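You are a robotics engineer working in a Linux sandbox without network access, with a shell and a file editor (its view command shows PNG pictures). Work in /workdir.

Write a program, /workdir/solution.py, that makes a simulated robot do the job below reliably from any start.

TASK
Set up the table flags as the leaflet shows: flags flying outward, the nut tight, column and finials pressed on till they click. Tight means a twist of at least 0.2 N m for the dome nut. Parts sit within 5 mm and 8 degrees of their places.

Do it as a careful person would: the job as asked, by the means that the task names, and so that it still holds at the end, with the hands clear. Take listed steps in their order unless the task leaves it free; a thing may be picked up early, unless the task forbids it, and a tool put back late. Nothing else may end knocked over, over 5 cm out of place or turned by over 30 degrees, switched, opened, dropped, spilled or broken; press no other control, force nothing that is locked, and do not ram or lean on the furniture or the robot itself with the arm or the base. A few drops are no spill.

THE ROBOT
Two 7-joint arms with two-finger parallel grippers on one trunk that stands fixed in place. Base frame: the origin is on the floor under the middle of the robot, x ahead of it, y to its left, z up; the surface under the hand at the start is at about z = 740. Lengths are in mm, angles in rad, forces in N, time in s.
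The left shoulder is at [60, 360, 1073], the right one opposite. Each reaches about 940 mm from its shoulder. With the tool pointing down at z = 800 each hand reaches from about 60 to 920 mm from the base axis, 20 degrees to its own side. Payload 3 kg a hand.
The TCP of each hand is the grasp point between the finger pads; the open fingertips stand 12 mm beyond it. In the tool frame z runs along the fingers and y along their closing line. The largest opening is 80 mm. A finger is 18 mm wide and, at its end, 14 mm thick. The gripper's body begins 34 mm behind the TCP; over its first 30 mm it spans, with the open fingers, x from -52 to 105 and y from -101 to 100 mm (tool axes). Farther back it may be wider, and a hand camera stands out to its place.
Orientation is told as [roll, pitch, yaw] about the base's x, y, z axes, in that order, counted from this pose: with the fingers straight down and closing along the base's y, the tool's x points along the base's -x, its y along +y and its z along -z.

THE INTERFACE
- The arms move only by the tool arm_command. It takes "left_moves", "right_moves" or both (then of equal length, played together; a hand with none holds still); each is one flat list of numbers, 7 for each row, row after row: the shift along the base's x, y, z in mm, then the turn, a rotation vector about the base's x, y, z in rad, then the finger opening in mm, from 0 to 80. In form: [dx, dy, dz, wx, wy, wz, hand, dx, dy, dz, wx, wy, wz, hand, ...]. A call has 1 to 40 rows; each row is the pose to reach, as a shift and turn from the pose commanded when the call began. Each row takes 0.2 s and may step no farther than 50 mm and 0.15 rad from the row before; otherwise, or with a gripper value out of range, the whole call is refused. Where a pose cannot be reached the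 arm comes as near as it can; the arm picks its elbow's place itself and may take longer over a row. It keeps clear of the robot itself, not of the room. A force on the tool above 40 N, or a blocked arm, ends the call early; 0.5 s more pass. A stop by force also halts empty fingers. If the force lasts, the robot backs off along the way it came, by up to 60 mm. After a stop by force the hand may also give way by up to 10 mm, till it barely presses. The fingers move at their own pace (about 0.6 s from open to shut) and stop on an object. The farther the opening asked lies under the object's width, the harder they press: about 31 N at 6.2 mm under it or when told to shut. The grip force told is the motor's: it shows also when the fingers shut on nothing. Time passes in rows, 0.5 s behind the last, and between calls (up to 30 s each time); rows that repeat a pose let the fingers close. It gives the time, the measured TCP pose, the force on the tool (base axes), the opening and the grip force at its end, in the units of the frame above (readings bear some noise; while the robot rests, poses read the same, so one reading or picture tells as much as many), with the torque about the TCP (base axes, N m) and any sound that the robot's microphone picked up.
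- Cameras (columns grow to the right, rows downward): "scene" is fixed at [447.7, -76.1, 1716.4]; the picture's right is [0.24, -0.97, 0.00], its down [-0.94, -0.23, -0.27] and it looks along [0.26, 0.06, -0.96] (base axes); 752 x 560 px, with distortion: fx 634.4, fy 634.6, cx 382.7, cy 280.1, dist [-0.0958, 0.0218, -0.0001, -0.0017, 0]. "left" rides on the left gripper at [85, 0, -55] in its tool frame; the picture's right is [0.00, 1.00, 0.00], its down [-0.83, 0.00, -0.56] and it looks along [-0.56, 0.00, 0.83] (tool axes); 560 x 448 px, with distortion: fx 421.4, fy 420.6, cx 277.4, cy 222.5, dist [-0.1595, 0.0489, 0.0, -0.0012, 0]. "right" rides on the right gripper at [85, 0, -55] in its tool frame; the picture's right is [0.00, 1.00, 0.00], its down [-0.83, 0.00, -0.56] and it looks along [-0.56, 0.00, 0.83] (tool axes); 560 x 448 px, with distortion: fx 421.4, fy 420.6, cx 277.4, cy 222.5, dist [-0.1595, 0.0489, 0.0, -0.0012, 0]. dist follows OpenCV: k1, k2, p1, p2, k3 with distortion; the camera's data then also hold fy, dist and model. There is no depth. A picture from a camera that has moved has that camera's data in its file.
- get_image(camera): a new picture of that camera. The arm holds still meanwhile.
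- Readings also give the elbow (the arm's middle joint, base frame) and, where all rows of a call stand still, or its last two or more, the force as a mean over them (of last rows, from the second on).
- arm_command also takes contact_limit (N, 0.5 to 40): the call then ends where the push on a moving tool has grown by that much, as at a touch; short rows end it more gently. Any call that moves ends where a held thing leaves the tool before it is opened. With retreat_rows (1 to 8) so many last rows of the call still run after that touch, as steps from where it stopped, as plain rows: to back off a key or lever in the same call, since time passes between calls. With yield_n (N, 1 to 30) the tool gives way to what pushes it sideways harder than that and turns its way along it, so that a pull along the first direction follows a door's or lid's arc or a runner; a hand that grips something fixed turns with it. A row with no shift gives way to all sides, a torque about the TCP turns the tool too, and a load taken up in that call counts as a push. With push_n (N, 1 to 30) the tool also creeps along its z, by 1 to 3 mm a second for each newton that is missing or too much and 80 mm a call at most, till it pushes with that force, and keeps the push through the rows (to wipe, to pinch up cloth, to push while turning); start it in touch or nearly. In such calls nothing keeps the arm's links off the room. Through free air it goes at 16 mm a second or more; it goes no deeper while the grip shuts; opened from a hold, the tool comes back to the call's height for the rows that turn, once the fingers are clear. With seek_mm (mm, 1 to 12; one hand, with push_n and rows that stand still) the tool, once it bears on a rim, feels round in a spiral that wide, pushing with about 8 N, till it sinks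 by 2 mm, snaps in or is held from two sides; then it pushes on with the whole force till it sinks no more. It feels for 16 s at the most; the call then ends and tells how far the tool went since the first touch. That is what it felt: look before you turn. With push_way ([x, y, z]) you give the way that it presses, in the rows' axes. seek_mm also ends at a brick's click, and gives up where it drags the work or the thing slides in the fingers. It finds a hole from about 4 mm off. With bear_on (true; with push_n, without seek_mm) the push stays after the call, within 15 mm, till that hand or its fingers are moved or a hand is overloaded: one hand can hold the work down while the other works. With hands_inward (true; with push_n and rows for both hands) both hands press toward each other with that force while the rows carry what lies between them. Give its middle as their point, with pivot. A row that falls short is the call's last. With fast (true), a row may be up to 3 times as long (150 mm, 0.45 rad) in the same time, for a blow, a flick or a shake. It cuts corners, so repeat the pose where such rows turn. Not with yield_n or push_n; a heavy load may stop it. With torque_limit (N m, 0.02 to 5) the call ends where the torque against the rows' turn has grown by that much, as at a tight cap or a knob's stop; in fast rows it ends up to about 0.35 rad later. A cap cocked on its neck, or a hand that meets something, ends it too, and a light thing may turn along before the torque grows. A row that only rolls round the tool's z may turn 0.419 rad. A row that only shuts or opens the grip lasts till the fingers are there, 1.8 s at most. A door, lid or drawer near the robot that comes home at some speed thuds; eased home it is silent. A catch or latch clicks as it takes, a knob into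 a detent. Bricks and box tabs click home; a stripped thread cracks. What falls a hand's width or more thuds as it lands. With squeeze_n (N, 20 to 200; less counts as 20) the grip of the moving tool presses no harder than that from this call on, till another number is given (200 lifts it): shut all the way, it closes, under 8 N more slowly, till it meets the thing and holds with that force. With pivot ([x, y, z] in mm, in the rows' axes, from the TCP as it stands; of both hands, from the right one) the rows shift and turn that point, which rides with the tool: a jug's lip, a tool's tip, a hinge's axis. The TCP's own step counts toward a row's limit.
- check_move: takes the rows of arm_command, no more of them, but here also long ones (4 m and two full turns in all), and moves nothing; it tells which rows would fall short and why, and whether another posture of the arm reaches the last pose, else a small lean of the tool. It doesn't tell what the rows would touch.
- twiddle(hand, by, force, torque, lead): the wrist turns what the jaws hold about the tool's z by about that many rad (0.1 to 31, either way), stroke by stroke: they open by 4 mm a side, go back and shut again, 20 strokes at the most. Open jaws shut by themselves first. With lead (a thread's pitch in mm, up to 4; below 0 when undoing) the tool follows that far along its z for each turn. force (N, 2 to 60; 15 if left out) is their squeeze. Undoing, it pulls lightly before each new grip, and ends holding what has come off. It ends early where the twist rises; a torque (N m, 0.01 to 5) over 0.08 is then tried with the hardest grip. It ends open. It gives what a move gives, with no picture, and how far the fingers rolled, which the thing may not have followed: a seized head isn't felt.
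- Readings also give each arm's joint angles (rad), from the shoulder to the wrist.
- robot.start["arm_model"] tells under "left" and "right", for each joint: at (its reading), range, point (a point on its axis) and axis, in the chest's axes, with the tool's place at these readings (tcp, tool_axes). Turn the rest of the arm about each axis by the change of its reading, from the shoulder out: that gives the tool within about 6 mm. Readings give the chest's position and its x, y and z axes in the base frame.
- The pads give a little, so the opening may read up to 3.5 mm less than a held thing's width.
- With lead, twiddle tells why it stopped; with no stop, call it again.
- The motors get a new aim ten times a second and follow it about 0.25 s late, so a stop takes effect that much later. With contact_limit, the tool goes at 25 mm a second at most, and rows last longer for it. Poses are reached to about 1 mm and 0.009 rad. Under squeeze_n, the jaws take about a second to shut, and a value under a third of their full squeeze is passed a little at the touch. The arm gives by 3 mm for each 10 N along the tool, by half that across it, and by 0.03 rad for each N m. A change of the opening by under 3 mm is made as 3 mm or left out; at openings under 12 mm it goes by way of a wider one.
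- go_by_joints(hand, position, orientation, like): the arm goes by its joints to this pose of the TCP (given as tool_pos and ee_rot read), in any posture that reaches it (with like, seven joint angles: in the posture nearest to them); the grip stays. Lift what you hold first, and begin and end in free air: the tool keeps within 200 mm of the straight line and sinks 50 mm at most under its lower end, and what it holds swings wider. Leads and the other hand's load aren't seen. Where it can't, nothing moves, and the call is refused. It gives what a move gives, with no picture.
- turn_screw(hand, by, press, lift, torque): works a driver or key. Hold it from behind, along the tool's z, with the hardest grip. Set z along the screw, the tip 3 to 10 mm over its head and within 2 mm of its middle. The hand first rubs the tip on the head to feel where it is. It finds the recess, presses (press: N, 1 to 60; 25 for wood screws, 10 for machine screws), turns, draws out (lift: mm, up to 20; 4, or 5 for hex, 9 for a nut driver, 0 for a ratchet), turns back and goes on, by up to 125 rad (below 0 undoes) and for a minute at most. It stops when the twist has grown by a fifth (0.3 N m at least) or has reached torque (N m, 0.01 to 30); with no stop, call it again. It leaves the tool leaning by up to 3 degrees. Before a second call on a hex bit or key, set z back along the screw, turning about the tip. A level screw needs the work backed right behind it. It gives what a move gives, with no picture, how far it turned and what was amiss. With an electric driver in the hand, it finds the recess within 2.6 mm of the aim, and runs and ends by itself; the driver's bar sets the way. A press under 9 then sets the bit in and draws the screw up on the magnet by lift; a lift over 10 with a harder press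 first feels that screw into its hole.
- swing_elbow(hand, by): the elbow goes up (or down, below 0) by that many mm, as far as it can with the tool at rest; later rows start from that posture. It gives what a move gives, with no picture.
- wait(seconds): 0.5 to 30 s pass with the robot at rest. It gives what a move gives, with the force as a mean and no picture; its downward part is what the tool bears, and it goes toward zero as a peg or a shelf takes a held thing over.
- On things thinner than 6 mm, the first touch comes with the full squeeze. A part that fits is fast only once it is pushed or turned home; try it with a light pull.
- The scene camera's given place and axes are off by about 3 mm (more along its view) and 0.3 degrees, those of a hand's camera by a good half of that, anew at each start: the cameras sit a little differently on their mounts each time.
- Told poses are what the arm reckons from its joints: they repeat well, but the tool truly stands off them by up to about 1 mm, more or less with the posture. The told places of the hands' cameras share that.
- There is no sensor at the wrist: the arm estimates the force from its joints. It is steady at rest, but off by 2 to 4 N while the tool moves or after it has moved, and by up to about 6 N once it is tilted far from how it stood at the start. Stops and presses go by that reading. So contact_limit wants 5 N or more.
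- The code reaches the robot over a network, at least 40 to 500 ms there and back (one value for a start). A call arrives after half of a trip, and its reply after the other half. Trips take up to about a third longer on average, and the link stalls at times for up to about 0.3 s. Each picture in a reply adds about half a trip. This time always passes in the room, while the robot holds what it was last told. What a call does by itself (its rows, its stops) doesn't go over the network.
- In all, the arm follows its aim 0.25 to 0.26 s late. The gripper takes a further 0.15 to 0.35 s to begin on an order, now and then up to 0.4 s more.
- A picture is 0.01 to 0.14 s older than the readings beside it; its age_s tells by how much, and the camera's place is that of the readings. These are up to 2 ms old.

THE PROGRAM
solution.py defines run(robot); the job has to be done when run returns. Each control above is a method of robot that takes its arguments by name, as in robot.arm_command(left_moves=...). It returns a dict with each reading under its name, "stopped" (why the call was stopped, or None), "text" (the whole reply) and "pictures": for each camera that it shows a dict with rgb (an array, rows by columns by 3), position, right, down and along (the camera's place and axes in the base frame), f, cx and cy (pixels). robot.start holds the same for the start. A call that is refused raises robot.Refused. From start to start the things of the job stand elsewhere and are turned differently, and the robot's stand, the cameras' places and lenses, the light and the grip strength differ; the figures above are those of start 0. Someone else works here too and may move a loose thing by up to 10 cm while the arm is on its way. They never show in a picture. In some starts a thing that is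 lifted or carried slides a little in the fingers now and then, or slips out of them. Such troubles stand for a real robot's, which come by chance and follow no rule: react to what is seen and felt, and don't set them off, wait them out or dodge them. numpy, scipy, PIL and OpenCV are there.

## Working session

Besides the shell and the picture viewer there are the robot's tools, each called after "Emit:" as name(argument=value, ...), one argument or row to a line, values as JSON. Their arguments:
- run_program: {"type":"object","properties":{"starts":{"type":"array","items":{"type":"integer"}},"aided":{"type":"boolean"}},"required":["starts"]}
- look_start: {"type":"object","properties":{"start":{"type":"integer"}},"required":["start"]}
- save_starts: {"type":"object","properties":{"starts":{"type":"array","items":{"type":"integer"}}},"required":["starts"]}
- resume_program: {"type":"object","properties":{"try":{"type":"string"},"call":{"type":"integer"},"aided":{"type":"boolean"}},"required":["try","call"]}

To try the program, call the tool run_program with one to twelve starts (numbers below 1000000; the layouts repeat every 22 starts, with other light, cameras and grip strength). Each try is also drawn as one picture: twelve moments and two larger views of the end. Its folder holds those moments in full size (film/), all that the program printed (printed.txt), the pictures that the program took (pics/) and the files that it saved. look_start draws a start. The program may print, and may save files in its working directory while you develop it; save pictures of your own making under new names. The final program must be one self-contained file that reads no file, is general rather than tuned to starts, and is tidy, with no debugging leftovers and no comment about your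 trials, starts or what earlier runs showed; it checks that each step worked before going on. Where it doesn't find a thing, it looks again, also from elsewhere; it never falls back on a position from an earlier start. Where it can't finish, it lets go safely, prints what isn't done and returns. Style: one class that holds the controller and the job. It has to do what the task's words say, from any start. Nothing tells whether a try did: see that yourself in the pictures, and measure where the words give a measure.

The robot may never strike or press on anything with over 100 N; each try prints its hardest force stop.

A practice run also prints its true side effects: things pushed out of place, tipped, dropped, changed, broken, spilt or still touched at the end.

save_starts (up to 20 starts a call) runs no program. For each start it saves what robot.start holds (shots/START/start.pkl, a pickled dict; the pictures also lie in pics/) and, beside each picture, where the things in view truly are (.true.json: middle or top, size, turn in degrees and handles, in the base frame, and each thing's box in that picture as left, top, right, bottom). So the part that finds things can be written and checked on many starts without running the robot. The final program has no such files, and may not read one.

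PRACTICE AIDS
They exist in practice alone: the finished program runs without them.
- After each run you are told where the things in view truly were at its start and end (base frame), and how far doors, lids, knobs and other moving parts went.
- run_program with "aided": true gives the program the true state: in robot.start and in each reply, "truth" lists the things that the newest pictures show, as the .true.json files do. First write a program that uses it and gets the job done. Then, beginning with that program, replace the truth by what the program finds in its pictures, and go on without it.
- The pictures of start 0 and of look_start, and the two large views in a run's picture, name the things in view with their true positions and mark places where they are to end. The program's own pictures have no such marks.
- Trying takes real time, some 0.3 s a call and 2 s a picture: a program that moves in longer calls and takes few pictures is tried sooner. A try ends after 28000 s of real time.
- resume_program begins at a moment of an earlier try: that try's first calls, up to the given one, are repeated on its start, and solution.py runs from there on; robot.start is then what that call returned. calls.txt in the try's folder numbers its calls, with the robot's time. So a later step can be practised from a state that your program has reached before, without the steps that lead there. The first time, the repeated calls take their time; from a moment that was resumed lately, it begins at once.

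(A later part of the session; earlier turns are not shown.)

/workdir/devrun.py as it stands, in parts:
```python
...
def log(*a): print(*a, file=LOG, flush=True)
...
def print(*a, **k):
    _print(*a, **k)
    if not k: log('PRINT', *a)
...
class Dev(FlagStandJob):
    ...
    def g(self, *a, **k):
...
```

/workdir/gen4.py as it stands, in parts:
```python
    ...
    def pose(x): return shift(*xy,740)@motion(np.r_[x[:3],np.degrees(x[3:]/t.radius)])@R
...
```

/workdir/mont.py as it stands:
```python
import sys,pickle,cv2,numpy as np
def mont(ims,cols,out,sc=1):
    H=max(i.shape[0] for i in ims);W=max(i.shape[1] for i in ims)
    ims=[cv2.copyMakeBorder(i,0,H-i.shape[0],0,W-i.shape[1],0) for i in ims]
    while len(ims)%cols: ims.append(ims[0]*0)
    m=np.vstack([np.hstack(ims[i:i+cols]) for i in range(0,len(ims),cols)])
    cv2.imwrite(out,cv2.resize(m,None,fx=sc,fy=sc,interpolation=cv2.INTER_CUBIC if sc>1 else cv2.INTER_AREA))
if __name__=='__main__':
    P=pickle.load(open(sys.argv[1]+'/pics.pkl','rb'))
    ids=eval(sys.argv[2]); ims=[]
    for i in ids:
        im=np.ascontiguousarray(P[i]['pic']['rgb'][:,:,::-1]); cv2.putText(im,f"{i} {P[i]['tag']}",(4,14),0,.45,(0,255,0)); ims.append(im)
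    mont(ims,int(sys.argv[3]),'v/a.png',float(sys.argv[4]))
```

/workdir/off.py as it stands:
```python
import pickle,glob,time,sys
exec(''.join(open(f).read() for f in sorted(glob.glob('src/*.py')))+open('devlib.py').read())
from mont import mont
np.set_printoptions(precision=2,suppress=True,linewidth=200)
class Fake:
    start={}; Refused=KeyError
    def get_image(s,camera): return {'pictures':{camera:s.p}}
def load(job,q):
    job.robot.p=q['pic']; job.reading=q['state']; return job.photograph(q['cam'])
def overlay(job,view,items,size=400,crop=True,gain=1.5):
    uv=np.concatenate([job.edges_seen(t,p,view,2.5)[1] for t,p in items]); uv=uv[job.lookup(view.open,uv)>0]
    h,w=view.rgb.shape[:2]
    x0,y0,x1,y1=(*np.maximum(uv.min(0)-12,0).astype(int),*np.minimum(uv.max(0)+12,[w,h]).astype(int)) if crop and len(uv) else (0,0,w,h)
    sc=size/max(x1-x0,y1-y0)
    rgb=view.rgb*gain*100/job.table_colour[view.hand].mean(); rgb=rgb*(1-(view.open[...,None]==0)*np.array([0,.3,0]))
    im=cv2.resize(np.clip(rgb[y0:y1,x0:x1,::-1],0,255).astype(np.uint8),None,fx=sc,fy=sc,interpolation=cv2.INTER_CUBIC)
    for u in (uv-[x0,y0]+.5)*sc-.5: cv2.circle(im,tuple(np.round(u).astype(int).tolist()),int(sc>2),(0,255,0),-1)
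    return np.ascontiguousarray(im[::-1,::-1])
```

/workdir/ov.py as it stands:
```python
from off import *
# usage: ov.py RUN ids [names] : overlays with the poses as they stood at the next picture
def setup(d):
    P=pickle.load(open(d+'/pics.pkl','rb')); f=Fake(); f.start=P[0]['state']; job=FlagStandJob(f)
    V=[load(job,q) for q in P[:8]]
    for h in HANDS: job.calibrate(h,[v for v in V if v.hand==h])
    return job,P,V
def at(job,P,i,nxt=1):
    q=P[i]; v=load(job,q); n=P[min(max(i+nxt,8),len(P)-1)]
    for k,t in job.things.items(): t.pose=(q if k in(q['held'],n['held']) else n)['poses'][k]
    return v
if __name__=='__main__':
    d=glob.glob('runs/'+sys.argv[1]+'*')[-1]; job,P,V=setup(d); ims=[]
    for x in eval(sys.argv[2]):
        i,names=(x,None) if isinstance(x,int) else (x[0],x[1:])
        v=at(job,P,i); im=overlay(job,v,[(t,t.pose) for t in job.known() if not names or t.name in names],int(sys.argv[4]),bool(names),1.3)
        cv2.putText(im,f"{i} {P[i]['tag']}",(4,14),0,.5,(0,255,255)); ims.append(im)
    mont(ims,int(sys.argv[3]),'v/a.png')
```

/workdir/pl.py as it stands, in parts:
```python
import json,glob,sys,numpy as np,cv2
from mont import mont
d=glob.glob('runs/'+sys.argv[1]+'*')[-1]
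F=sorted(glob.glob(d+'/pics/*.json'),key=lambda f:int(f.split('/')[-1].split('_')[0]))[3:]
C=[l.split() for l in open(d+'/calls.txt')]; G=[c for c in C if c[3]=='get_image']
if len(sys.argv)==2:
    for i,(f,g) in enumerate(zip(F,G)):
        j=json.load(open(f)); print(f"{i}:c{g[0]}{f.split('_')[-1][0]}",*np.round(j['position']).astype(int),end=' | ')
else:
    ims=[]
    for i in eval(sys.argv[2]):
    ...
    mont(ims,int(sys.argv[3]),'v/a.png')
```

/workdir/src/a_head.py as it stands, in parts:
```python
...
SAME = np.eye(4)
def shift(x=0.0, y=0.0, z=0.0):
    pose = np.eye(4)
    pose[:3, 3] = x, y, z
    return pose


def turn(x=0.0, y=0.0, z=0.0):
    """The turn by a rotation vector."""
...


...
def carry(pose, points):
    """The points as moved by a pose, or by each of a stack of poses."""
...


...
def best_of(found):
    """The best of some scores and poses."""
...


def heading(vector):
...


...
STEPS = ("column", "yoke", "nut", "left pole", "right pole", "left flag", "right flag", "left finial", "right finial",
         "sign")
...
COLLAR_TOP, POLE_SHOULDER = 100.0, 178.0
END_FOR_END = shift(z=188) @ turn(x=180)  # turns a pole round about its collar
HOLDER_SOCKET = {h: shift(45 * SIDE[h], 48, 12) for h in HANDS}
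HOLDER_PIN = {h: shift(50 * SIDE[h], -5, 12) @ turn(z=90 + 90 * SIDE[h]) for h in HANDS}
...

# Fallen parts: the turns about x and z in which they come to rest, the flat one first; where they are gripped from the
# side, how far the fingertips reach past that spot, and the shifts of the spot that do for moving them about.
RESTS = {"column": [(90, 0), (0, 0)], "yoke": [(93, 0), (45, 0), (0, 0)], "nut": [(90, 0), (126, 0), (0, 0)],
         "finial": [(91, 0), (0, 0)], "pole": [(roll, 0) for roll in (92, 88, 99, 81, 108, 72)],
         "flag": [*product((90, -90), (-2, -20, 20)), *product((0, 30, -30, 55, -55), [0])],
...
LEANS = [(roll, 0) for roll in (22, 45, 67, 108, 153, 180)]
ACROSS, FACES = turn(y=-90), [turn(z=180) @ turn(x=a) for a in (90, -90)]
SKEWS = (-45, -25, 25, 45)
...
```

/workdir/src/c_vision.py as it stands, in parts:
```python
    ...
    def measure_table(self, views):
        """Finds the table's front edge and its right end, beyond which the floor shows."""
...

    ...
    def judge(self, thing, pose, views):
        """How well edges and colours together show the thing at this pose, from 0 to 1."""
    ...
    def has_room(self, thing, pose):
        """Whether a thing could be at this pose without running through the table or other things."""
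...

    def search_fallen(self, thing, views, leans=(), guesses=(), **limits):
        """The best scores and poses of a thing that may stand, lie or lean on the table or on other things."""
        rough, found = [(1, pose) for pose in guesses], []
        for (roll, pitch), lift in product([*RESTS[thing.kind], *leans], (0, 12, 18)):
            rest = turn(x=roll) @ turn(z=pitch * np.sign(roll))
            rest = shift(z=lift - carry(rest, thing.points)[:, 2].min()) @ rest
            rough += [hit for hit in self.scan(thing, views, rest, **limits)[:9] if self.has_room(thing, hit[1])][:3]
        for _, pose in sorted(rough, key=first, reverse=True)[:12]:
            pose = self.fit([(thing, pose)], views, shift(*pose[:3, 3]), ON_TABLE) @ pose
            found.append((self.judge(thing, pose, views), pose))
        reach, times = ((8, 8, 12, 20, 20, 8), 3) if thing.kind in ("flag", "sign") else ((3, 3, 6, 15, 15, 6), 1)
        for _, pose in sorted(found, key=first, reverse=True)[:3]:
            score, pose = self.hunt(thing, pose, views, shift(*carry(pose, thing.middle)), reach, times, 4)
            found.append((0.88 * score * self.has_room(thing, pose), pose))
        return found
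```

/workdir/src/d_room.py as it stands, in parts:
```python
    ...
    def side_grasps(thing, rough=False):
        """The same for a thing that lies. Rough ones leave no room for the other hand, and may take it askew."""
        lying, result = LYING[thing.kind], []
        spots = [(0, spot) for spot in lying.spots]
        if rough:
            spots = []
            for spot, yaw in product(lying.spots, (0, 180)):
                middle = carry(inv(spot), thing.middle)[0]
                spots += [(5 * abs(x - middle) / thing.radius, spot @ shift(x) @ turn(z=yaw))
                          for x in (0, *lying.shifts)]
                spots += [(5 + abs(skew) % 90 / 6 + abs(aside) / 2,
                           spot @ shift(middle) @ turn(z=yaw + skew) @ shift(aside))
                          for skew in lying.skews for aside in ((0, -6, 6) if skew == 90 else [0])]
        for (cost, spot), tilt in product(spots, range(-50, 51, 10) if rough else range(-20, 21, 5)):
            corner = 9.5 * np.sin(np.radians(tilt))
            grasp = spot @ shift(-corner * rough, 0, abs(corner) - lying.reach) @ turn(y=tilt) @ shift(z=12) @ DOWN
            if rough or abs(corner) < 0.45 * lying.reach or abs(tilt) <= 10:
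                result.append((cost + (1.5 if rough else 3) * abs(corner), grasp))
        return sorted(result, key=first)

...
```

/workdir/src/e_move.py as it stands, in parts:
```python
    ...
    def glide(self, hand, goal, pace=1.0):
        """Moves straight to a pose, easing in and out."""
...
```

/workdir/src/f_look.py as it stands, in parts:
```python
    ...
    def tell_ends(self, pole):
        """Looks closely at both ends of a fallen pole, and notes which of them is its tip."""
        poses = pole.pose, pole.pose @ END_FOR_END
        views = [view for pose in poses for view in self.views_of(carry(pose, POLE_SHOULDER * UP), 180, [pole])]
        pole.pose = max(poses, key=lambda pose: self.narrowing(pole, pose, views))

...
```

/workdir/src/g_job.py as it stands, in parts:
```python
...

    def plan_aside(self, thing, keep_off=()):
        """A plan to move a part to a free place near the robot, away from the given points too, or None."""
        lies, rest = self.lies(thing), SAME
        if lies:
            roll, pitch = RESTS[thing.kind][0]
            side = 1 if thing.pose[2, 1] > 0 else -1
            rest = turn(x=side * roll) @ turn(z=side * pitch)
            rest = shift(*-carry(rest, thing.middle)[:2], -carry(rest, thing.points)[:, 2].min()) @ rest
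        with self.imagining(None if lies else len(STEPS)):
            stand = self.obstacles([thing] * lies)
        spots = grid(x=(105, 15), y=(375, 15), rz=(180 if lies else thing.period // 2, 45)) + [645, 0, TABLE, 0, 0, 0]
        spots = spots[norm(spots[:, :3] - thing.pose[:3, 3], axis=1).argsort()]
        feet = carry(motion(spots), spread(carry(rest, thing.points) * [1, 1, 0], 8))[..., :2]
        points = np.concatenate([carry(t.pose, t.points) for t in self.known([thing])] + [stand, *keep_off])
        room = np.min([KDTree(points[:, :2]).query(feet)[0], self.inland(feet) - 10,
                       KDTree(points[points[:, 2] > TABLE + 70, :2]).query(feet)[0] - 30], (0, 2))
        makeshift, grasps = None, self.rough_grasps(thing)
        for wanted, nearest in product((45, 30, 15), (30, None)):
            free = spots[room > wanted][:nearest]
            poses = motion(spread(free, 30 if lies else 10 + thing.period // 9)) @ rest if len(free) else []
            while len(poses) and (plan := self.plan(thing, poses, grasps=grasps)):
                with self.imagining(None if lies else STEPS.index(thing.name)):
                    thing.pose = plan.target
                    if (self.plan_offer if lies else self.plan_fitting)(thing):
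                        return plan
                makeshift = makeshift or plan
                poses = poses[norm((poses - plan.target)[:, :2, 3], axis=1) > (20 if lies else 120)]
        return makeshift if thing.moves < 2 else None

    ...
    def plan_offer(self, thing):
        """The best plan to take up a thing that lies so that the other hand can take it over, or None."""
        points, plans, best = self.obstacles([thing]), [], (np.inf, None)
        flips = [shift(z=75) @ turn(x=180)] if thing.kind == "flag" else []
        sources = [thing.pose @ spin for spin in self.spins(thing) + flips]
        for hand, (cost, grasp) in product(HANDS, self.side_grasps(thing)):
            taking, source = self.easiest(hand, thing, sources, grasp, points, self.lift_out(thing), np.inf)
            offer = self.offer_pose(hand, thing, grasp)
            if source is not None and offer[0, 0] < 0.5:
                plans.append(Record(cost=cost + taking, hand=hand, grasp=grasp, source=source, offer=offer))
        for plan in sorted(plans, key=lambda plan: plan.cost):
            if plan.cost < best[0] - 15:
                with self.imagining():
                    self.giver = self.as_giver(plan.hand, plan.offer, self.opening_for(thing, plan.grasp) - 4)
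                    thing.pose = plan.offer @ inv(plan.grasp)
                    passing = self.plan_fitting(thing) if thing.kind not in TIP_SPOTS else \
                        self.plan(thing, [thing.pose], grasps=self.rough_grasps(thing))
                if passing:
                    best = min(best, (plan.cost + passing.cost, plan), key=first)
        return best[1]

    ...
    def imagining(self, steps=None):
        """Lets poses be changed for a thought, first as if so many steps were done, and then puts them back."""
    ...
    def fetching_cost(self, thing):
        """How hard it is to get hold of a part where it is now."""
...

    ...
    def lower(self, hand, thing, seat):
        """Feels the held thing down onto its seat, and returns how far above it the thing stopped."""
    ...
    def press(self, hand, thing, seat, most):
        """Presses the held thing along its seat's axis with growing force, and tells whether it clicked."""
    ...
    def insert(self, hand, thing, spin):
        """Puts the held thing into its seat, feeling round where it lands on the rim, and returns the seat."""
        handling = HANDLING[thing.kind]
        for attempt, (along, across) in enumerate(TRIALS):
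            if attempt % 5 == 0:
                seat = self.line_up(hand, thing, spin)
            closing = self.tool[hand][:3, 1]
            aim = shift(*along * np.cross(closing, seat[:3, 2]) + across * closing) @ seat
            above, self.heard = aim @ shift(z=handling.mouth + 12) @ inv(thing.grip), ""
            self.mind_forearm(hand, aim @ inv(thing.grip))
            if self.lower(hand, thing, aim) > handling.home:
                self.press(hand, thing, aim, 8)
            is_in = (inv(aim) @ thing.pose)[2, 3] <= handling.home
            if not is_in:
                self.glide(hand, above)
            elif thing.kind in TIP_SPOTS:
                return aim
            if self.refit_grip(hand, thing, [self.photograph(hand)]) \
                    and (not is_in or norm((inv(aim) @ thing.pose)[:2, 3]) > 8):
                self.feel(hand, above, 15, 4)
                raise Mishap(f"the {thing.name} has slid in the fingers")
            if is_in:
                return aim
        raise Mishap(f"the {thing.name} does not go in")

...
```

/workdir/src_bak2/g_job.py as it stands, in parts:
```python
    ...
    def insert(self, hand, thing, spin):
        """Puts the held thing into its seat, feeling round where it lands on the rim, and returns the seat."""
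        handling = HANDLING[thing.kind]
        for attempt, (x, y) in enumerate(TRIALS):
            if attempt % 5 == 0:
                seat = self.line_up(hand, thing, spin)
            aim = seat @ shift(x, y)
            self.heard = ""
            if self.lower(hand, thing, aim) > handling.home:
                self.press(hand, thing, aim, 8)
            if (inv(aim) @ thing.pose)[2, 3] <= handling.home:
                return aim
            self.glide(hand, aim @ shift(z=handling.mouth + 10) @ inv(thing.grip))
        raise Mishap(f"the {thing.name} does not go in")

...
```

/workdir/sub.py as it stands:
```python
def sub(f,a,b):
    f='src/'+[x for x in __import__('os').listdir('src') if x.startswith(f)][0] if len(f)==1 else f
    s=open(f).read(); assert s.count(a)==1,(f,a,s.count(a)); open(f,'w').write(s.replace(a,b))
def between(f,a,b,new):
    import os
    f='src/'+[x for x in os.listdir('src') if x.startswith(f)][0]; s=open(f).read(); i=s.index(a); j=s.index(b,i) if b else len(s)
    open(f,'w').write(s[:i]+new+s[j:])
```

```bash
cd /workdir && sed -n '32,50p' runs/044_start210/log.txt | cut -c1-200; grep -n "PRINT\|find_again\|pick(\|move_stand\|put_down" runs/044_start210/log.txt | cut -c1-150; grep "DROP" runs/042_start122/log.txt; python3 pl.py 044_start210 "[8,9,15,17,18,19]" 3 460
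```

```text
    [25 p8 t62] choose_site() -> [710.  -89.3 740. ]/-75 3.1s
[25 p8 t62] set_aside(nut)
[25 p8 t62] pick(nut, plan(right,13.9,tilt 5))
[25 p8 t62] take_hold(nut, plan(right,13.9,tilt 5))
    [25 p8 t62] set_fingers(right, 41) -> None  [1.1, -1.2, -2.3] 0.06 41.0 0.1 [ 789.8 -270.2 1090. ]
    [30 p9 t102] refresh(nut, [rec]) -> True  nut s=0.33 err [1.7 0.2 0. ] -0.0
    [30 p9 t102] feel(right, [ 832.6 -155.4  774.2]/15, 10, 4) -> False  [1.0, -1.6, 1.7] 0.05 41.0 0.0 [ 832.1 -156.   773.8]
    [32 p10 t104] refresh(nut, [rec,rec]) -> True  nut s=0.28 err [1.9 0.2 0. ] -0.2
    [32 p10 t104] feel(right, [ 834.5 -155.   754.3]/15, 10, 4) -> False  [-0.8, -0.7, 2.1] 0.09 41.0 0.0 [ 834.9 -155.1  754.9]
    [33 p10 t107] set_fingers(right, 0) -> None  [-0.9, -0.5, 2.0] 0.1 25.0 40.8 [ 834.8 -154.8  754.3]
    [34 p10 t109] feel(right, [ 834.8 -154.8  766.3]/15, 20, 3) -> False  [-0.7, -0.7, -0.3] -0.01 25.0 41.1 [ 834.9 -155.1  766.3]
[35 p10 t110] put_down(right, nut, [ 645. -360.  740.]/0)
   ! 37 ['heard: thud', 'stopped in row 11 (right hand): the held thing left the tool; the commanded pose is now the measured one']
PRINT the nut slipped out of the fingers
    [37 p10 t116] set_fingers(right, 16) -> None  [-0.6, -0.2, -1.4] 0.13 16.0 0.0 [ 835.8 -155.4 1016.3]
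    [38 p10 t117] feel(right, [ 832.2 -156.5 1061.1]/15, 10, 5) -> False  [1.0, -1.0, -1.3] -0.06 16.0 0.1 [ 831.9 -156.8 1060.5]
[39 p10 t120] survey()
[39 p10 t120] sweep()
    [45 p10 t138] set_fingers(left, 80) -> None  [0.2, -0.1, 0.8] 0.06 80.0 0.0 [ 549.8  239.4 1089.7]
34:[25 p8 t62] pick(nut, plan(right,13.9,tilt 5))
43:[35 p10 t110] put_down(right, nut, [ 645. -360.  740.]/0)
45:PRINT the nut slipped out of the fingers
74:    [69 p18 t198] find_again(nut, [rec,rec]) -> True 31.9s nut s=0.68 err [-0.3 -0.7 -0. ] 0.1
76:[75 p20 t245] pick(base, plan(right,5.0,tilt 0))
85:[83 p22 t286] put_down(right, base, [710.  -89.3 740. ]/-75, 804.00)
92:[88 p23 t301] pick(column, plan(right,0.2,tilt 0))
116:PRINT the column slipped out of the fingers
145:    [143 p35 t427] find_again(column, [rec,rec]) -> True 24.6s column s=0.64 err [ 1.  -0.9 -1. ] 0.3
147:[147 p37 t463] pick(column, plan(right,0.2,tilt 0))
176:[176 p42 t533] pick(yoke, plan(right,5.3,tilt 0))
187:PRINT the yoke slipped out of the fingers
215:    [214 p52 t625] find_again(yoke, [rec,rec]) -> True 25.0s yoke s=0.86 err [-0.1 -0.  -0.5] 0.2
217:[218 p54 t663] pick(yoke, plan(right,1.3,tilt 90))
227:PRINT the yoke slipped out of the fingers
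255:    [258 p64 t779] find_again(yoke, [rec,rec]) -> True 27.5s yoke s=0.89 err [-0.3 -0.6 -0.5] -0.1
257:[262 p66 t824] pick(yoke, plan(right,1.3,tilt 90))
261:PRINT the yoke is not where it was
287:    [294 p75 t922] find_again(yoke, [rec,rec]) -> True 23.2s yoke s=0.88 err [ 0.4 -0.4 -0.5] 0.4
289:[298 p77 t958] pick(yoke, plan(right,1.3,tilt 90))
300:[309 p79 t1004] pick(yoke, plan(left,11.2,tilt 16))
310:[326 p81 t1050] put_down(left, yoke, [585. -75. 740.]/90)
317:[331 p82 t1066] pick(yoke, plan(right,5.4,tilt 0))
344:PRINT no hand can move the nut
370:[387 p95 t1234] move_stand(plan(right,86.4,tilt 0))
409:PRINT no hand can move the nut
435:PRINT no hand can move the nut
461:PRINT no hand can move the nut
487:PRINT no hand can move the nut
488:PRINT Not done: the nut is not fitted, the left pole is not fitted, the right pole is not fitted, the left flag is not fitted, the right flag is n
DROPS {np.str_('nut'): 247.99065352782873}
DROP nut [ 786.3 -165.5  947.8]
SEATDROP column False
SEATDROP left finial False
```

View /workdir/v/a.png

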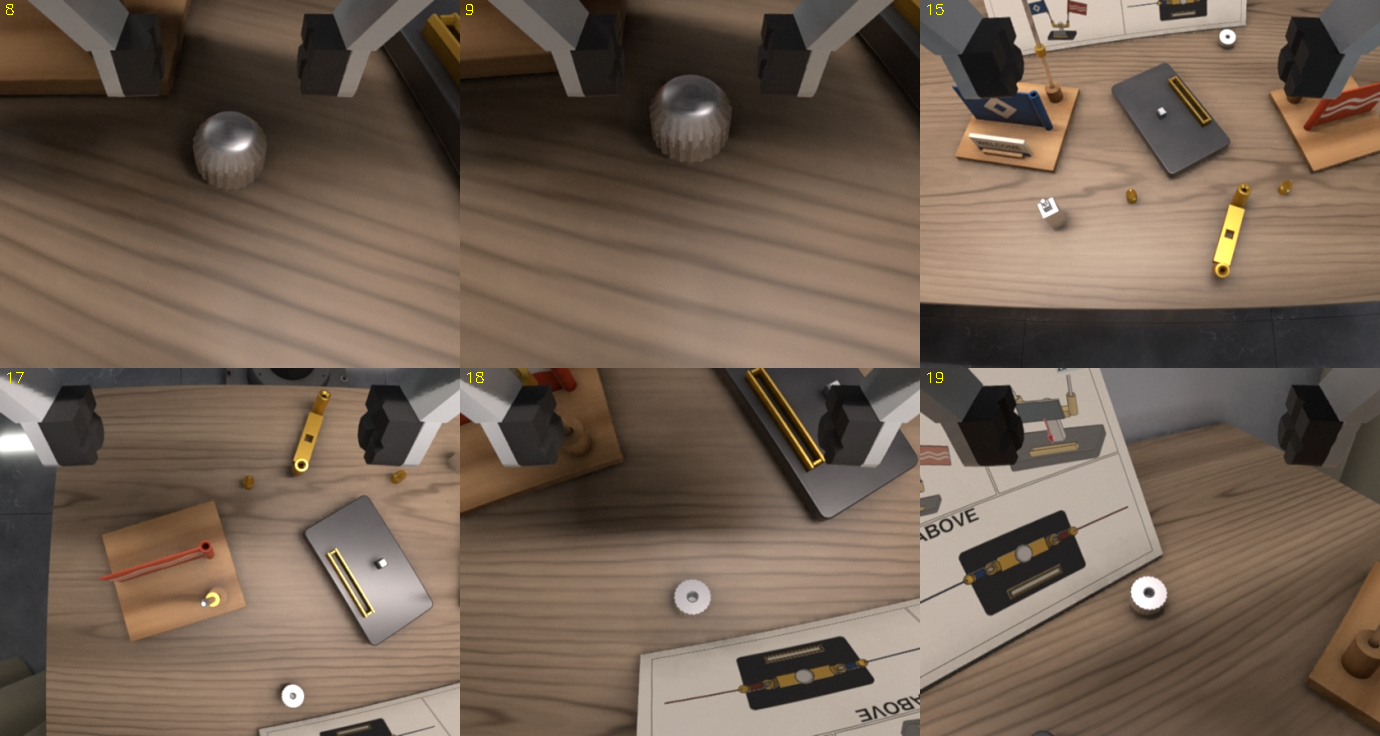

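```bash
cd /workdir && cat dry4.py | head -12 | cut -c1-250; cat > un.py <<'E'
from ov import *
job,P,V=setup('runs/044_start210'); job.measure_table(V); t=job.things['nut']
for i in (21,94,len(P)-1):
    at(job,P,i,0); job.site=P[94]['poses']['base']
    for n in ('column','yoke'): job.things[n].fitted=i>90; job.things[n].on=job.things['base'] if i>90 else None
    t0=time.time(); c=job.fetching_cost(t); p=job.plan_aside(t); print(i,t.pose[:3,3],t.pose[:3,2],c,p and p.cost,round(time.time()-t0))
at(job,P,94,0)
for x,y in ((560,-100),(600,100),(830,-20),(870,-120),(890,-140),(900,-140),(650,-300)):
    t.pose=shift(x,y,759.6)@turn(x=180); t0=time.time(); c=job.fetching_cost(t); p=job.plan_aside(t); print(x,y,c,p and p.cost,round(time.time()-t0))
E
export OMP_NUM_THREADS=1 OPENBLAS_NUM_THREADS=1 MALLOC_TRIM_THRESHOLD_=1000000000 MALLOC_MMAP_THRESHOLD_=1000000000; python3 un.py
```

```text
from dry import *
import off
D=pickle.load(open('v/drops.pkl','rb')); J={}
def case(k):
    i,n,poses=D[k]; job=J[i]=J.get(i) or make(i)
    for m,p in poses.items(): job.things[m].pose=p
    for m in STEPS:
        t=job.things[m]; on,seat=job.seat(t); t.fitted=bool(norm((seat-t.pose)[:3,3])<3); t.on=on if t.fitted else None
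    job.site=poses['base']
    return job,job.things[n]
def one5(k):
    job,t=case(k); a=job.fetching_cost(t); b=None
21 [ 920.52 -135.35  759.72] [ 0.22 -0.04 -0.97] inf None 3
94 [ 921.19 -135.16  759.72] [ 0.21 -0.08 -0.97] inf None 3
129 [ 922.26 -135.26  759.72] [ 0.19 -0.11 -0.97] 49.18017816405553 None 3
560 -100 15.925191355272124 None 5
600 100 17.914572158593614 None 4
830 -20 inf None 3
870 -120 inf None 3
890 -140 inf None 3
900 -140 inf None 3
650 -300 24.636357511349583 None 4
```

```bash
cd /workdir && python3 - <<'E'
from sub import *
sub('a','''END_FOR_END = shift(z=188) @ turn(x=180)  # turns a pole round about its collar
''','')
sub('a','''# Fallen parts: the turns about x and z in which they come to rest, the flat one first; where they are gripped from the
# side, how far the fingertips reach past that spot, and the shifts of the spot that do for moving them about.
RESTS = {"column": [(90, 0), (0, 0)], "yoke": [(93, 0), (45, 0), (0, 0)], "nut": [(90, 0), (126, 0), (0, 0)],
''','''# Fallen parts: the turns about x and z in which they come to rest, the flat one first; the turn end for end after which
# they look much the same; where they are gripped from the side, how far the fingertips reach past that spot, and the
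# shifts and skews of the spot that do for moving them about.
RESTS = {"column": [(90, 0), (0, 0)], "yoke": [(93, 0), (45, 0), (0, 0)], "nut": [(90, 0), (126, 0), (180, 0), (0, 0)],
''')
sub('a','''ACROSS, FACES =''','''END_FOR_END = {kind: shift(z=2 * waist) @ turn(x=180) for kind, waist in
               {"column": 22.3, "yoke": 6, "nut": 5.9, "pole": 94, "flag": 37.5, "finial": 14.5, "sign": 18}.items()}
ACROSS, FACES =''')
sub('f','pole.pose @ END_FOR_END\n','pole.pose @ END_FOR_END["pole"]\n')
sub('g','flips = [shift(z=75) @ turn(x=180)] if','flips = [END_FOR_END["flag"]] if')
sub('c','''            found.append((0.88 * score * self.has_room(thing, pose), pose))
        return found''','''            found.append((0.88 * score * self.has_room(thing, pose), pose))
        score, pose = best_of(found)
        if score > 0 and abs(pose[2, 2]) < 0.7:
            twin = pose @ END_FOR_END[thing.kind]
            found.append((score + self.judge(thing, twin, views) - self.judge(thing, pose, views), twin))
        return found''')
between('g','''    def plan_aside(self, thing, keep_off=()):''','''        with self.imagining(None if lies else len(STEPS)):''','''    def plan_aside(self, thing, keep_off=()):
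        """A plan to move a part to a free place, or None. One that lies upside down is righted in stages."""
        if not self.lies(thing):
            return self.plan_resting(thing, SAME, keep_off)
        flat, *others = RESTS[thing.kind]
        tipped, side = heading([thing.pose[2, 2], norm(thing.pose[2, :2])]), 1 if thing.pose[2, 1] > 0 else -1
        for roll, pitch in [flat] + [rest for rest in others if 120 < rest[0] < tipped + 25]:
            rest = turn(x=side * roll) @ turn(z=side * pitch)
            rest = shift(*-carry(rest, thing.middle)[:2], -carry(rest, thing.points)[:, 2].min()) @ rest
            if plan := self.plan_resting(thing, rest, keep_off):
                return plan
        return None

    def plan_resting(self, thing, rest, keep_off):
        """A plan to make a part rest so on a free place near the robot, away from the given points too, or None."""
        lies = self.lies(thing)
''')
sub('d','''        for (cost, spot), tilt in product(spots, range(-50, 51, 10) if rough else range(-20, 21, 5)):
''','''        most = 90 if thing.kind == "nut" else 50
        for (cost, spot), tilt in product(spots, range(-most, most + 1, 10) if rough else range(-20, 21, 5)):
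''')
sub('g','''            if self.lower(hand, thing, aim) > handling.home:
                self.press(hand, thing, aim, 8)
            is_in = (inv(aim) @ thing.pose)[2, 3] <= handling.home
            if not is_in:
                self.glide(hand, above)
''','''            height = self.lower(hand, thing, aim)
            above = aim @ shift(z=max(height, handling.mouth) + 12) @ inv(thing.grip)
            if height > handling.home:
                self.press(hand, thing, aim, 8)
            is_in = (inv(aim) @ thing.pose)[2, 3] <= handling.home
            if not is_in:
                self.glide(hand, above)
''')
sub('g','''            above, self.heard = aim @ shift(z=handling.mouth + 12) @ inv(thing.grip), ""
''','''            self.heard = ""
''')
E
grep -n "def plan_resting" -A6 src/g_job.py
export OMP_NUM_THREADS=1 OPENBLAS_NUM_THREADS=1 MALLOC_TRIM_THRESHOLD_=1000000000 MALLOC_MMAP_THRESHOLD_=1000000000; sed -i 's/p and p.cost,/p and (round(p.cost),round(p.target[2,2],2)),/g' un.py; python3 un.py
```

```text
112:    def plan_resting(self, thing, rest, keep_off):
113-        """A plan to make a part rest so on a free place near the robot, away from the given points too, or None."""
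114-        lies = self.lies(thing)
115-        with self.imagining(None if lies else len(STEPS)):
116-            stand = self.obstacles([thing] * lies)
117-        spots = grid(x=(105, 15), y=(375, 15), rz=(180 if lies else thing.period // 2, 45)) + [645, 0, TABLE, 0, 0, 0]
118-        spots = spots[norm(spots[:, :3] - thing.pose[:3, 3], axis=1).argsort()]
21 [ 920.52 -135.35  759.72] [ 0.22 -0.04 -0.97] 34.210829953171036 (35, np.float64(-0.59)) 15
94 [ 921.19 -135.16  759.72] [ 0.21 -0.08 -0.97] inf None 14
129 [ 922.26 -135.26  759.72] [ 0.19 -0.11 -0.97] 49.18017816405553 (50, np.float64(-0.59)) 13
560 -100 13.600441803203239 (16, np.float64(-0.59)) 20
600 100 13.921008986804411 (17, np.float64(-0.59)) 23
830 -20 20.976190676232697 (23, np.float64(-0.59)) 19
870 -120 24.068849564885095 (32, np.float64(-0.59)) 12
890 -140 27.47798918987659 (28, np.float64(-0.59)) 16
900 -140 32.338937927257206 (33, np.float64(-0.59)) 16
650 -300 14.733234518520918 (19, np.float64(-0.59)) 16
```

```bash
cd /workdir && python3 - <<'E'
import glob,re,collections
M={'column':14,'yoke':21,'nut':9,'pole':34,'flag':90,'finial':12,'sign':11}
c=collections.defaultdict(list); n=0
for f in sorted(glob.glob('runs/0[2-4]*/log.txt')):
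    for m in re.finditer(r'lower\(\w+, (?:\w+ )?(\w+), .*?-> (\S+)',open(f).read()):
        n+=1
        if float(m[2])>M[m[1]]+2.5: c[f[5:-8],m[1]].append(round(float(m[2])-M[m[1]]))
print(n,{k:v[:8] for k,v in c.items()})
E
sed -n '/    def insert/,/does not go in/p' src/g_job.py
```

```text
998 {('024_start18', 'flag'): [7, 4, 5, 6], ('042_start210', 'column'): [13, 13, 12, 7], ('044_start113', 'column'): [7, 7, 7, 7, 7, 7, 7, 7]}
    def insert(self, hand, thing, spin):
        """Puts the held thing into its seat, feeling round where it lands on the rim, and returns the seat."""
        handling = HANDLING[thing.kind]
        for attempt, (along, across) in enumerate(TRIALS):
            if attempt % 5 == 0:
                seat = self.line_up(hand, thing, spin)
            closing = self.tool[hand][:3, 1]
            aim = shift(*along * np.cross(closing, seat[:3, 2]) + across * closing) @ seat
            self.heard = ""
            self.mind_forearm(hand, aim @ inv(thing.grip))
            height = self.lower(hand, thing, aim)
            above = aim @ shift(z=max(height, handling.mouth) + 12) @ inv(thing.grip)
            if height > handling.home:
                self.press(hand, thing, aim, 8)
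            is_in = (inv(aim) @ thing.pose)[2, 3] <= handling.home
            if not is_in:
                self.glide(hand, above)
            elif thing.kind in TIP_SPOTS:
                return aim
            if self.refit_grip(hand, thing, [self.photograph(hand)]) \
                    and (not is_in or norm((inv(aim) @ thing.pose)[:2, 3]) > 8):
                self.feel(hand, above, 15, 4)
                raise Mishap(f"the {thing.name} has slid in the fingers")
            if is_in:
                return aim
        raise Mishap(f"the {thing.name} does not go in")
```

```bash
cd /workdir && sed -n '84,160p' runs/042_start210/log.txt | grep -v "feel(\|^   !" | cut -c1-200; python3 ov.py 042_start210 "[(17,'column'),(18,'column'),(19,'column'),(20,'column'),(24,'column'),(26,'column')]" 6 330
```

```text
    [76 p18 t214] press(right, column, [721.8 -86.6 758. ]/16, 8) -> False  [-0.9, 0.6, 9.3] 0.09 8.9 40.7 [720.5 -73.9 821.6]
    [83 p19 t221] refit_grip(right, column, [rec]) -> False  column s=0.01 err [ 1.4 -4.6 26.1] 0.6 [-0.2, 11.7, 9.6] 0.04 9.2 40.6 [721.1 -80.8 821.9]
    [83 p19 t221] lower(right, column, [723.  -86.2 758. ]/16) -> 27.40  [-0.4, 2.6, -0.2] 0.1 9.0 40.6 [720.8 -79.5 822.2]
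    [84 p19 t224] press(right, column, [723.  -86.2 758. ]/16, 8) -> False  [-3.6, 0.3, 19.0] 0.15 8.9 41.4 [722.7 -78.5 822.2]
    [95 p20 t235] refit_grip(right, column, [rec]) -> False  column s=0.02 err [ 3.  -4.8 24.8] -0.2 [-1.9, 10.4, 19.0] 0.13 9.6 41.1 [723.4 -81.7 821.6]
    [95 p20 t235] lower(right, column, [720.5 -86.9 758. ]/16) -> 25.68  [-2.1, 5.3, 4.5] 0.17 9.3 41.3 [722.  -83.3 820.5]
    [97 p20 t240] press(right, column, [720.5 -86.9 758. ]/16, 8) -> False  [-9.2, 5.4, 32.4] 0.22 9.4 40.6 [724.1 -79.3 816.1]
    [118 p21 t263] refit_grip(right, column, [rec]) -> False  column s=0.01 err [ 1.5 -1.8 20.4] -0.6 [3.7, 15.8, 22.5] 0.05 9.5 41.0 [722.2 -84.2 816.3]
    [118 p21 t263] lower(right, column, [721.4 -85.3 758. ]/16) -> 21.42  [-1.1, 2.6, 2.5] 0.13 9.3 41.5 [721.3 -83.  816.3]
    [121 p21 t268] press(right, column, [721.4 -85.3 758. ]/16, 8) -> False  [-7.4, 3.1, 33.7] 0.08 9.1 40.7 [724.2 -80.  815.5]
    [140 p22 t288] refit_grip(right, column, [rec]) -> True  column s=0.28 err [ 0.4  0.1 -0.9] 0.1 [-0.5, 12.8, 21.5] -0.03 9.2 41.1 [721.9 -80.4 814.6]
PRINT the column has slid in the fingers
[141 p22 t291] look_at_stand()
[141 p22 t291] views_of([710.2 -89.8 754.4], 216.00, [base])
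    [145 p24 t301] locate(base, [rec,rec]) -> True 1.9s base s=0.61 err [-0.1 -0.3 -0. ] 0.6
[145 p24 t301] set_aside(column)
[145 p24 t301] pick(column, plan(right,0.1,tilt 1))
[145 p24 t301] put_down(right, column, [585.  60. 740.]/45)
[148 p24 t316] let_go(right, 36, [585.6  61.2 841.8]/-135)
    [148 p24 t316] set_fingers(right, 36) -> None  [-0.2, -1.2, 1.2] -0.09 36.1 0.0 [585.8  61.5 796.9]
    [151 p25 t321] refresh(column, [rec]) -> True  column s=0.53 err [ 0.2 -0.8 -0. ] 0.4
[151 p25 t321] place_base()
[151 p25 t321] pick(base, plan(right,0.2,tilt 0))
[151 p25 t321] take_hold(base, plan(right,0.2,tilt 0))
    [151 p25 t321] set_fingers(right, 26) -> None  [0.5, -0.4, -0.1] 0.02 26.1 0.0 [585.5  60.3 842.1]
    [155 p26 t328] refresh(base, [rec]) -> True  base s=0.55 err [-0.5 -0.6 -0. ] 0.8
    [157 p27 t332] refresh(base, [rec,rec]) -> True  base s=0.52 err [-0.7 -0.6 -0. ] 0.8
    [158 p27 t334] set_fingers(right, 0) -> None  [-0.9, -1.2, 1.1] -0.09 9.9 40.5 [ 721.9 -100.9  771.9]
[160 p27 t338] put_down(right, base, [710.  -89.4 740. ]/-75, 804.00)
[162 p27 t343] let_go(right, 26, [722.5 -86.3 816.8]/-165)
    [162 p27 t343] set_fingers(right, 26) -> None  [2.5, -1.2, 0.3] 0.07 25.9 0.1 [721.5 -86.9 772.1]
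    [165 p28 t346] refresh(base, [rec]) -> True  base s=0.57 err [-0.2 -0.7 -0. ] 0.2
[165 p28 t346] install(column)
[165 p28 t346] pick(column, plan(right,0.2,tilt 0))
[165 p28 t346] take_hold(column, plan(right,0.2,tilt 0))
    [165 p28 t346] set_fingers(right, 36) -> None  [0.8, -0.9, -0.3] 0.01 35.9 0.0 [723.3 -86.  816.3]
    [170 p29 t356] refresh(column, [rec]) -> True  column s=0.56 err [ 0.2 -0.9 -0. ] 0.1
    [172 p30 t359] refresh(column, [rec,rec]) -> True  column s=0.43 err [ 0.1 -1.  -0. ] 0.6
    [173 p30 t362] set_fingers(right, 0) -> None  [0.5, -0.6, 1.1] 0.02 19.5 41.4 [584.1  58.9 777.2]
[175 p30 t365] insert(right, column, [0. 0. 0.]/90)
    [179 p31 t373] refit_grip(right, column, [rec]) -> False  column s=0.28 err [ 0.2 -0.8 -0.2] 0.4 [0.3, -1.1, 1.6] 0.17 19.5 41.0 [ 730.  -118.7  823.1]
    [182 p32 t378] refit_grip(right, column, [rec]) -> False  column s=0.26 err [-0.2 -0.5  0. ] 0.4 [0.0, -1.2, -1.5] 0.05 19.5 40.5 [713.6 -53.5 822.3]
    [182 p32 t378] refit_grip(right, column, [rec,rec]) -> False  column s=0.23 err [-0.1 -0.5 -0. ] 0.4 [0.0, -1.2, -1.5] 0.05 19.5 40.5 [713.6 -53.5 822.3]
    [182 p32 t378] refresh(base, [rec,rec]) -> True  base s=0.57 err [-0.1 -1.1 -0. ] 0.2
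    [175 p30 t365] line_up(right, column, [0. 0. 0.]/90) -> [722.4 -86.9 758. ]/15 2.8s [0.0, -1.2, -1.5] 0.05 19.5 40.5 [713.6 -53.5 822.3]
    [182 p32 t378] lower(right, column, [722.4 -86.9 758. ]/15) -> 9.18  [0.6, -1.0, 0.8] -0.03 19.5 41.0 [722.5 -86.3 804.5]
    [187 p32 t392] press(right, column, [722.4 -86.9 758. ]/15, 8) -> False  [-2.1, -2.0, 9.2] -0.03 19.5 41.4 [722.5 -86.5 795.9]
SEATDROP column False
PRINT the column slipped out of the fingers
    [201 p32 t410] set_fingers(right, 16) -> None  [1.6, -1.4, -0.7] -0.1 16.0 0.0 [722.3 -86.4 854.1]
```

View /workdir/v/a.png

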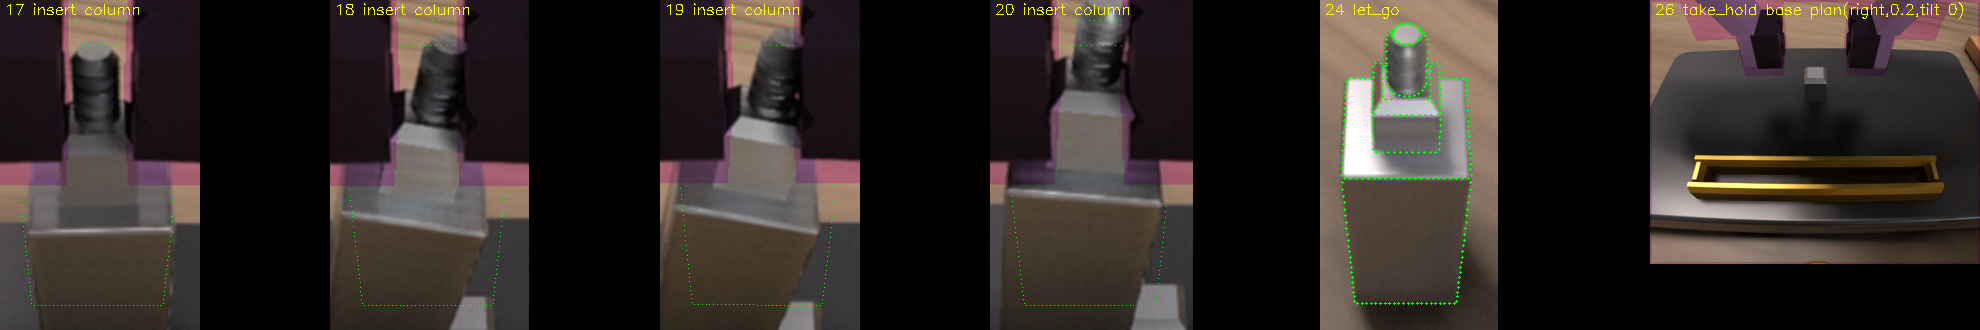

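```bash
cd /workdir && python3 - <<'E'
import glob,re,collections,numpy as np
c=collections.defaultdict(list)
for f in sorted(glob.glob('runs/0[34]*/log.txt')+glob.glob('runs/02[7-9]*/log.txt')):
    for m in re.finditer(r'refit_grip\(\w+, (?:\w+ )?(\w+), \[rec(,rec)?\]\).*?s=(\S+) err \[(.*?)\]',open(f).read()):
        c[m[1]].append((float(m[3]),np.linalg.norm(np.array(m[4].split(),float))))
for k,v in c.items():
    v=np.array(v); g=np.sort(v[v[:,1]<4,0]); b=v[v[:,1]>=4]; print(k,len(g),g[:6],np.median(g),'bad',np.round(b[np.argsort(b[:,0])][:8],2).tolist())
E
```

```text
column 284 [0.19 0.2  0.22 0.22 0.22 0.22] 0.415 bad [[0.01, 26.54], [0.01, 20.53], [0.02, 25.44], [0.1, 28.11], [0.15, 28.11], [0.22, 20.4], [0.22, 21.11], [0.24, 19.6]]
yoke 241 [0.51 0.53 0.55 0.56 0.57 0.57] 0.65 bad []
nut 238 [0.19 0.2  0.2  0.2  0.21 0.21] 0.31 bad []
pole 580 [0.35 0.36 0.37 0.37 0.37 0.37] 0.57 bad []
flag 567 [0.45 0.46 0.46 0.47 0.47 0.47] 0.57 bad [[0.63, 4.42], [0.64, 4.2], [0.66, 4.33], [0.66, 4.83], [0.67, 4.55]]
finial 547 [0.25 0.27 0.27 0.28 0.28 0.28] 0.39 bad [[0.08, 16.41], [0.1, 16.14], [0.1, 17.83], [0.1, 17.92], [0.15, 16.21], [0.16, 16.04], [0.16, 16.39], [0.17, 15.86]]
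sign 236 [0.43 0.44 0.44 0.44 0.46 0.49] 0.75 bad []
```

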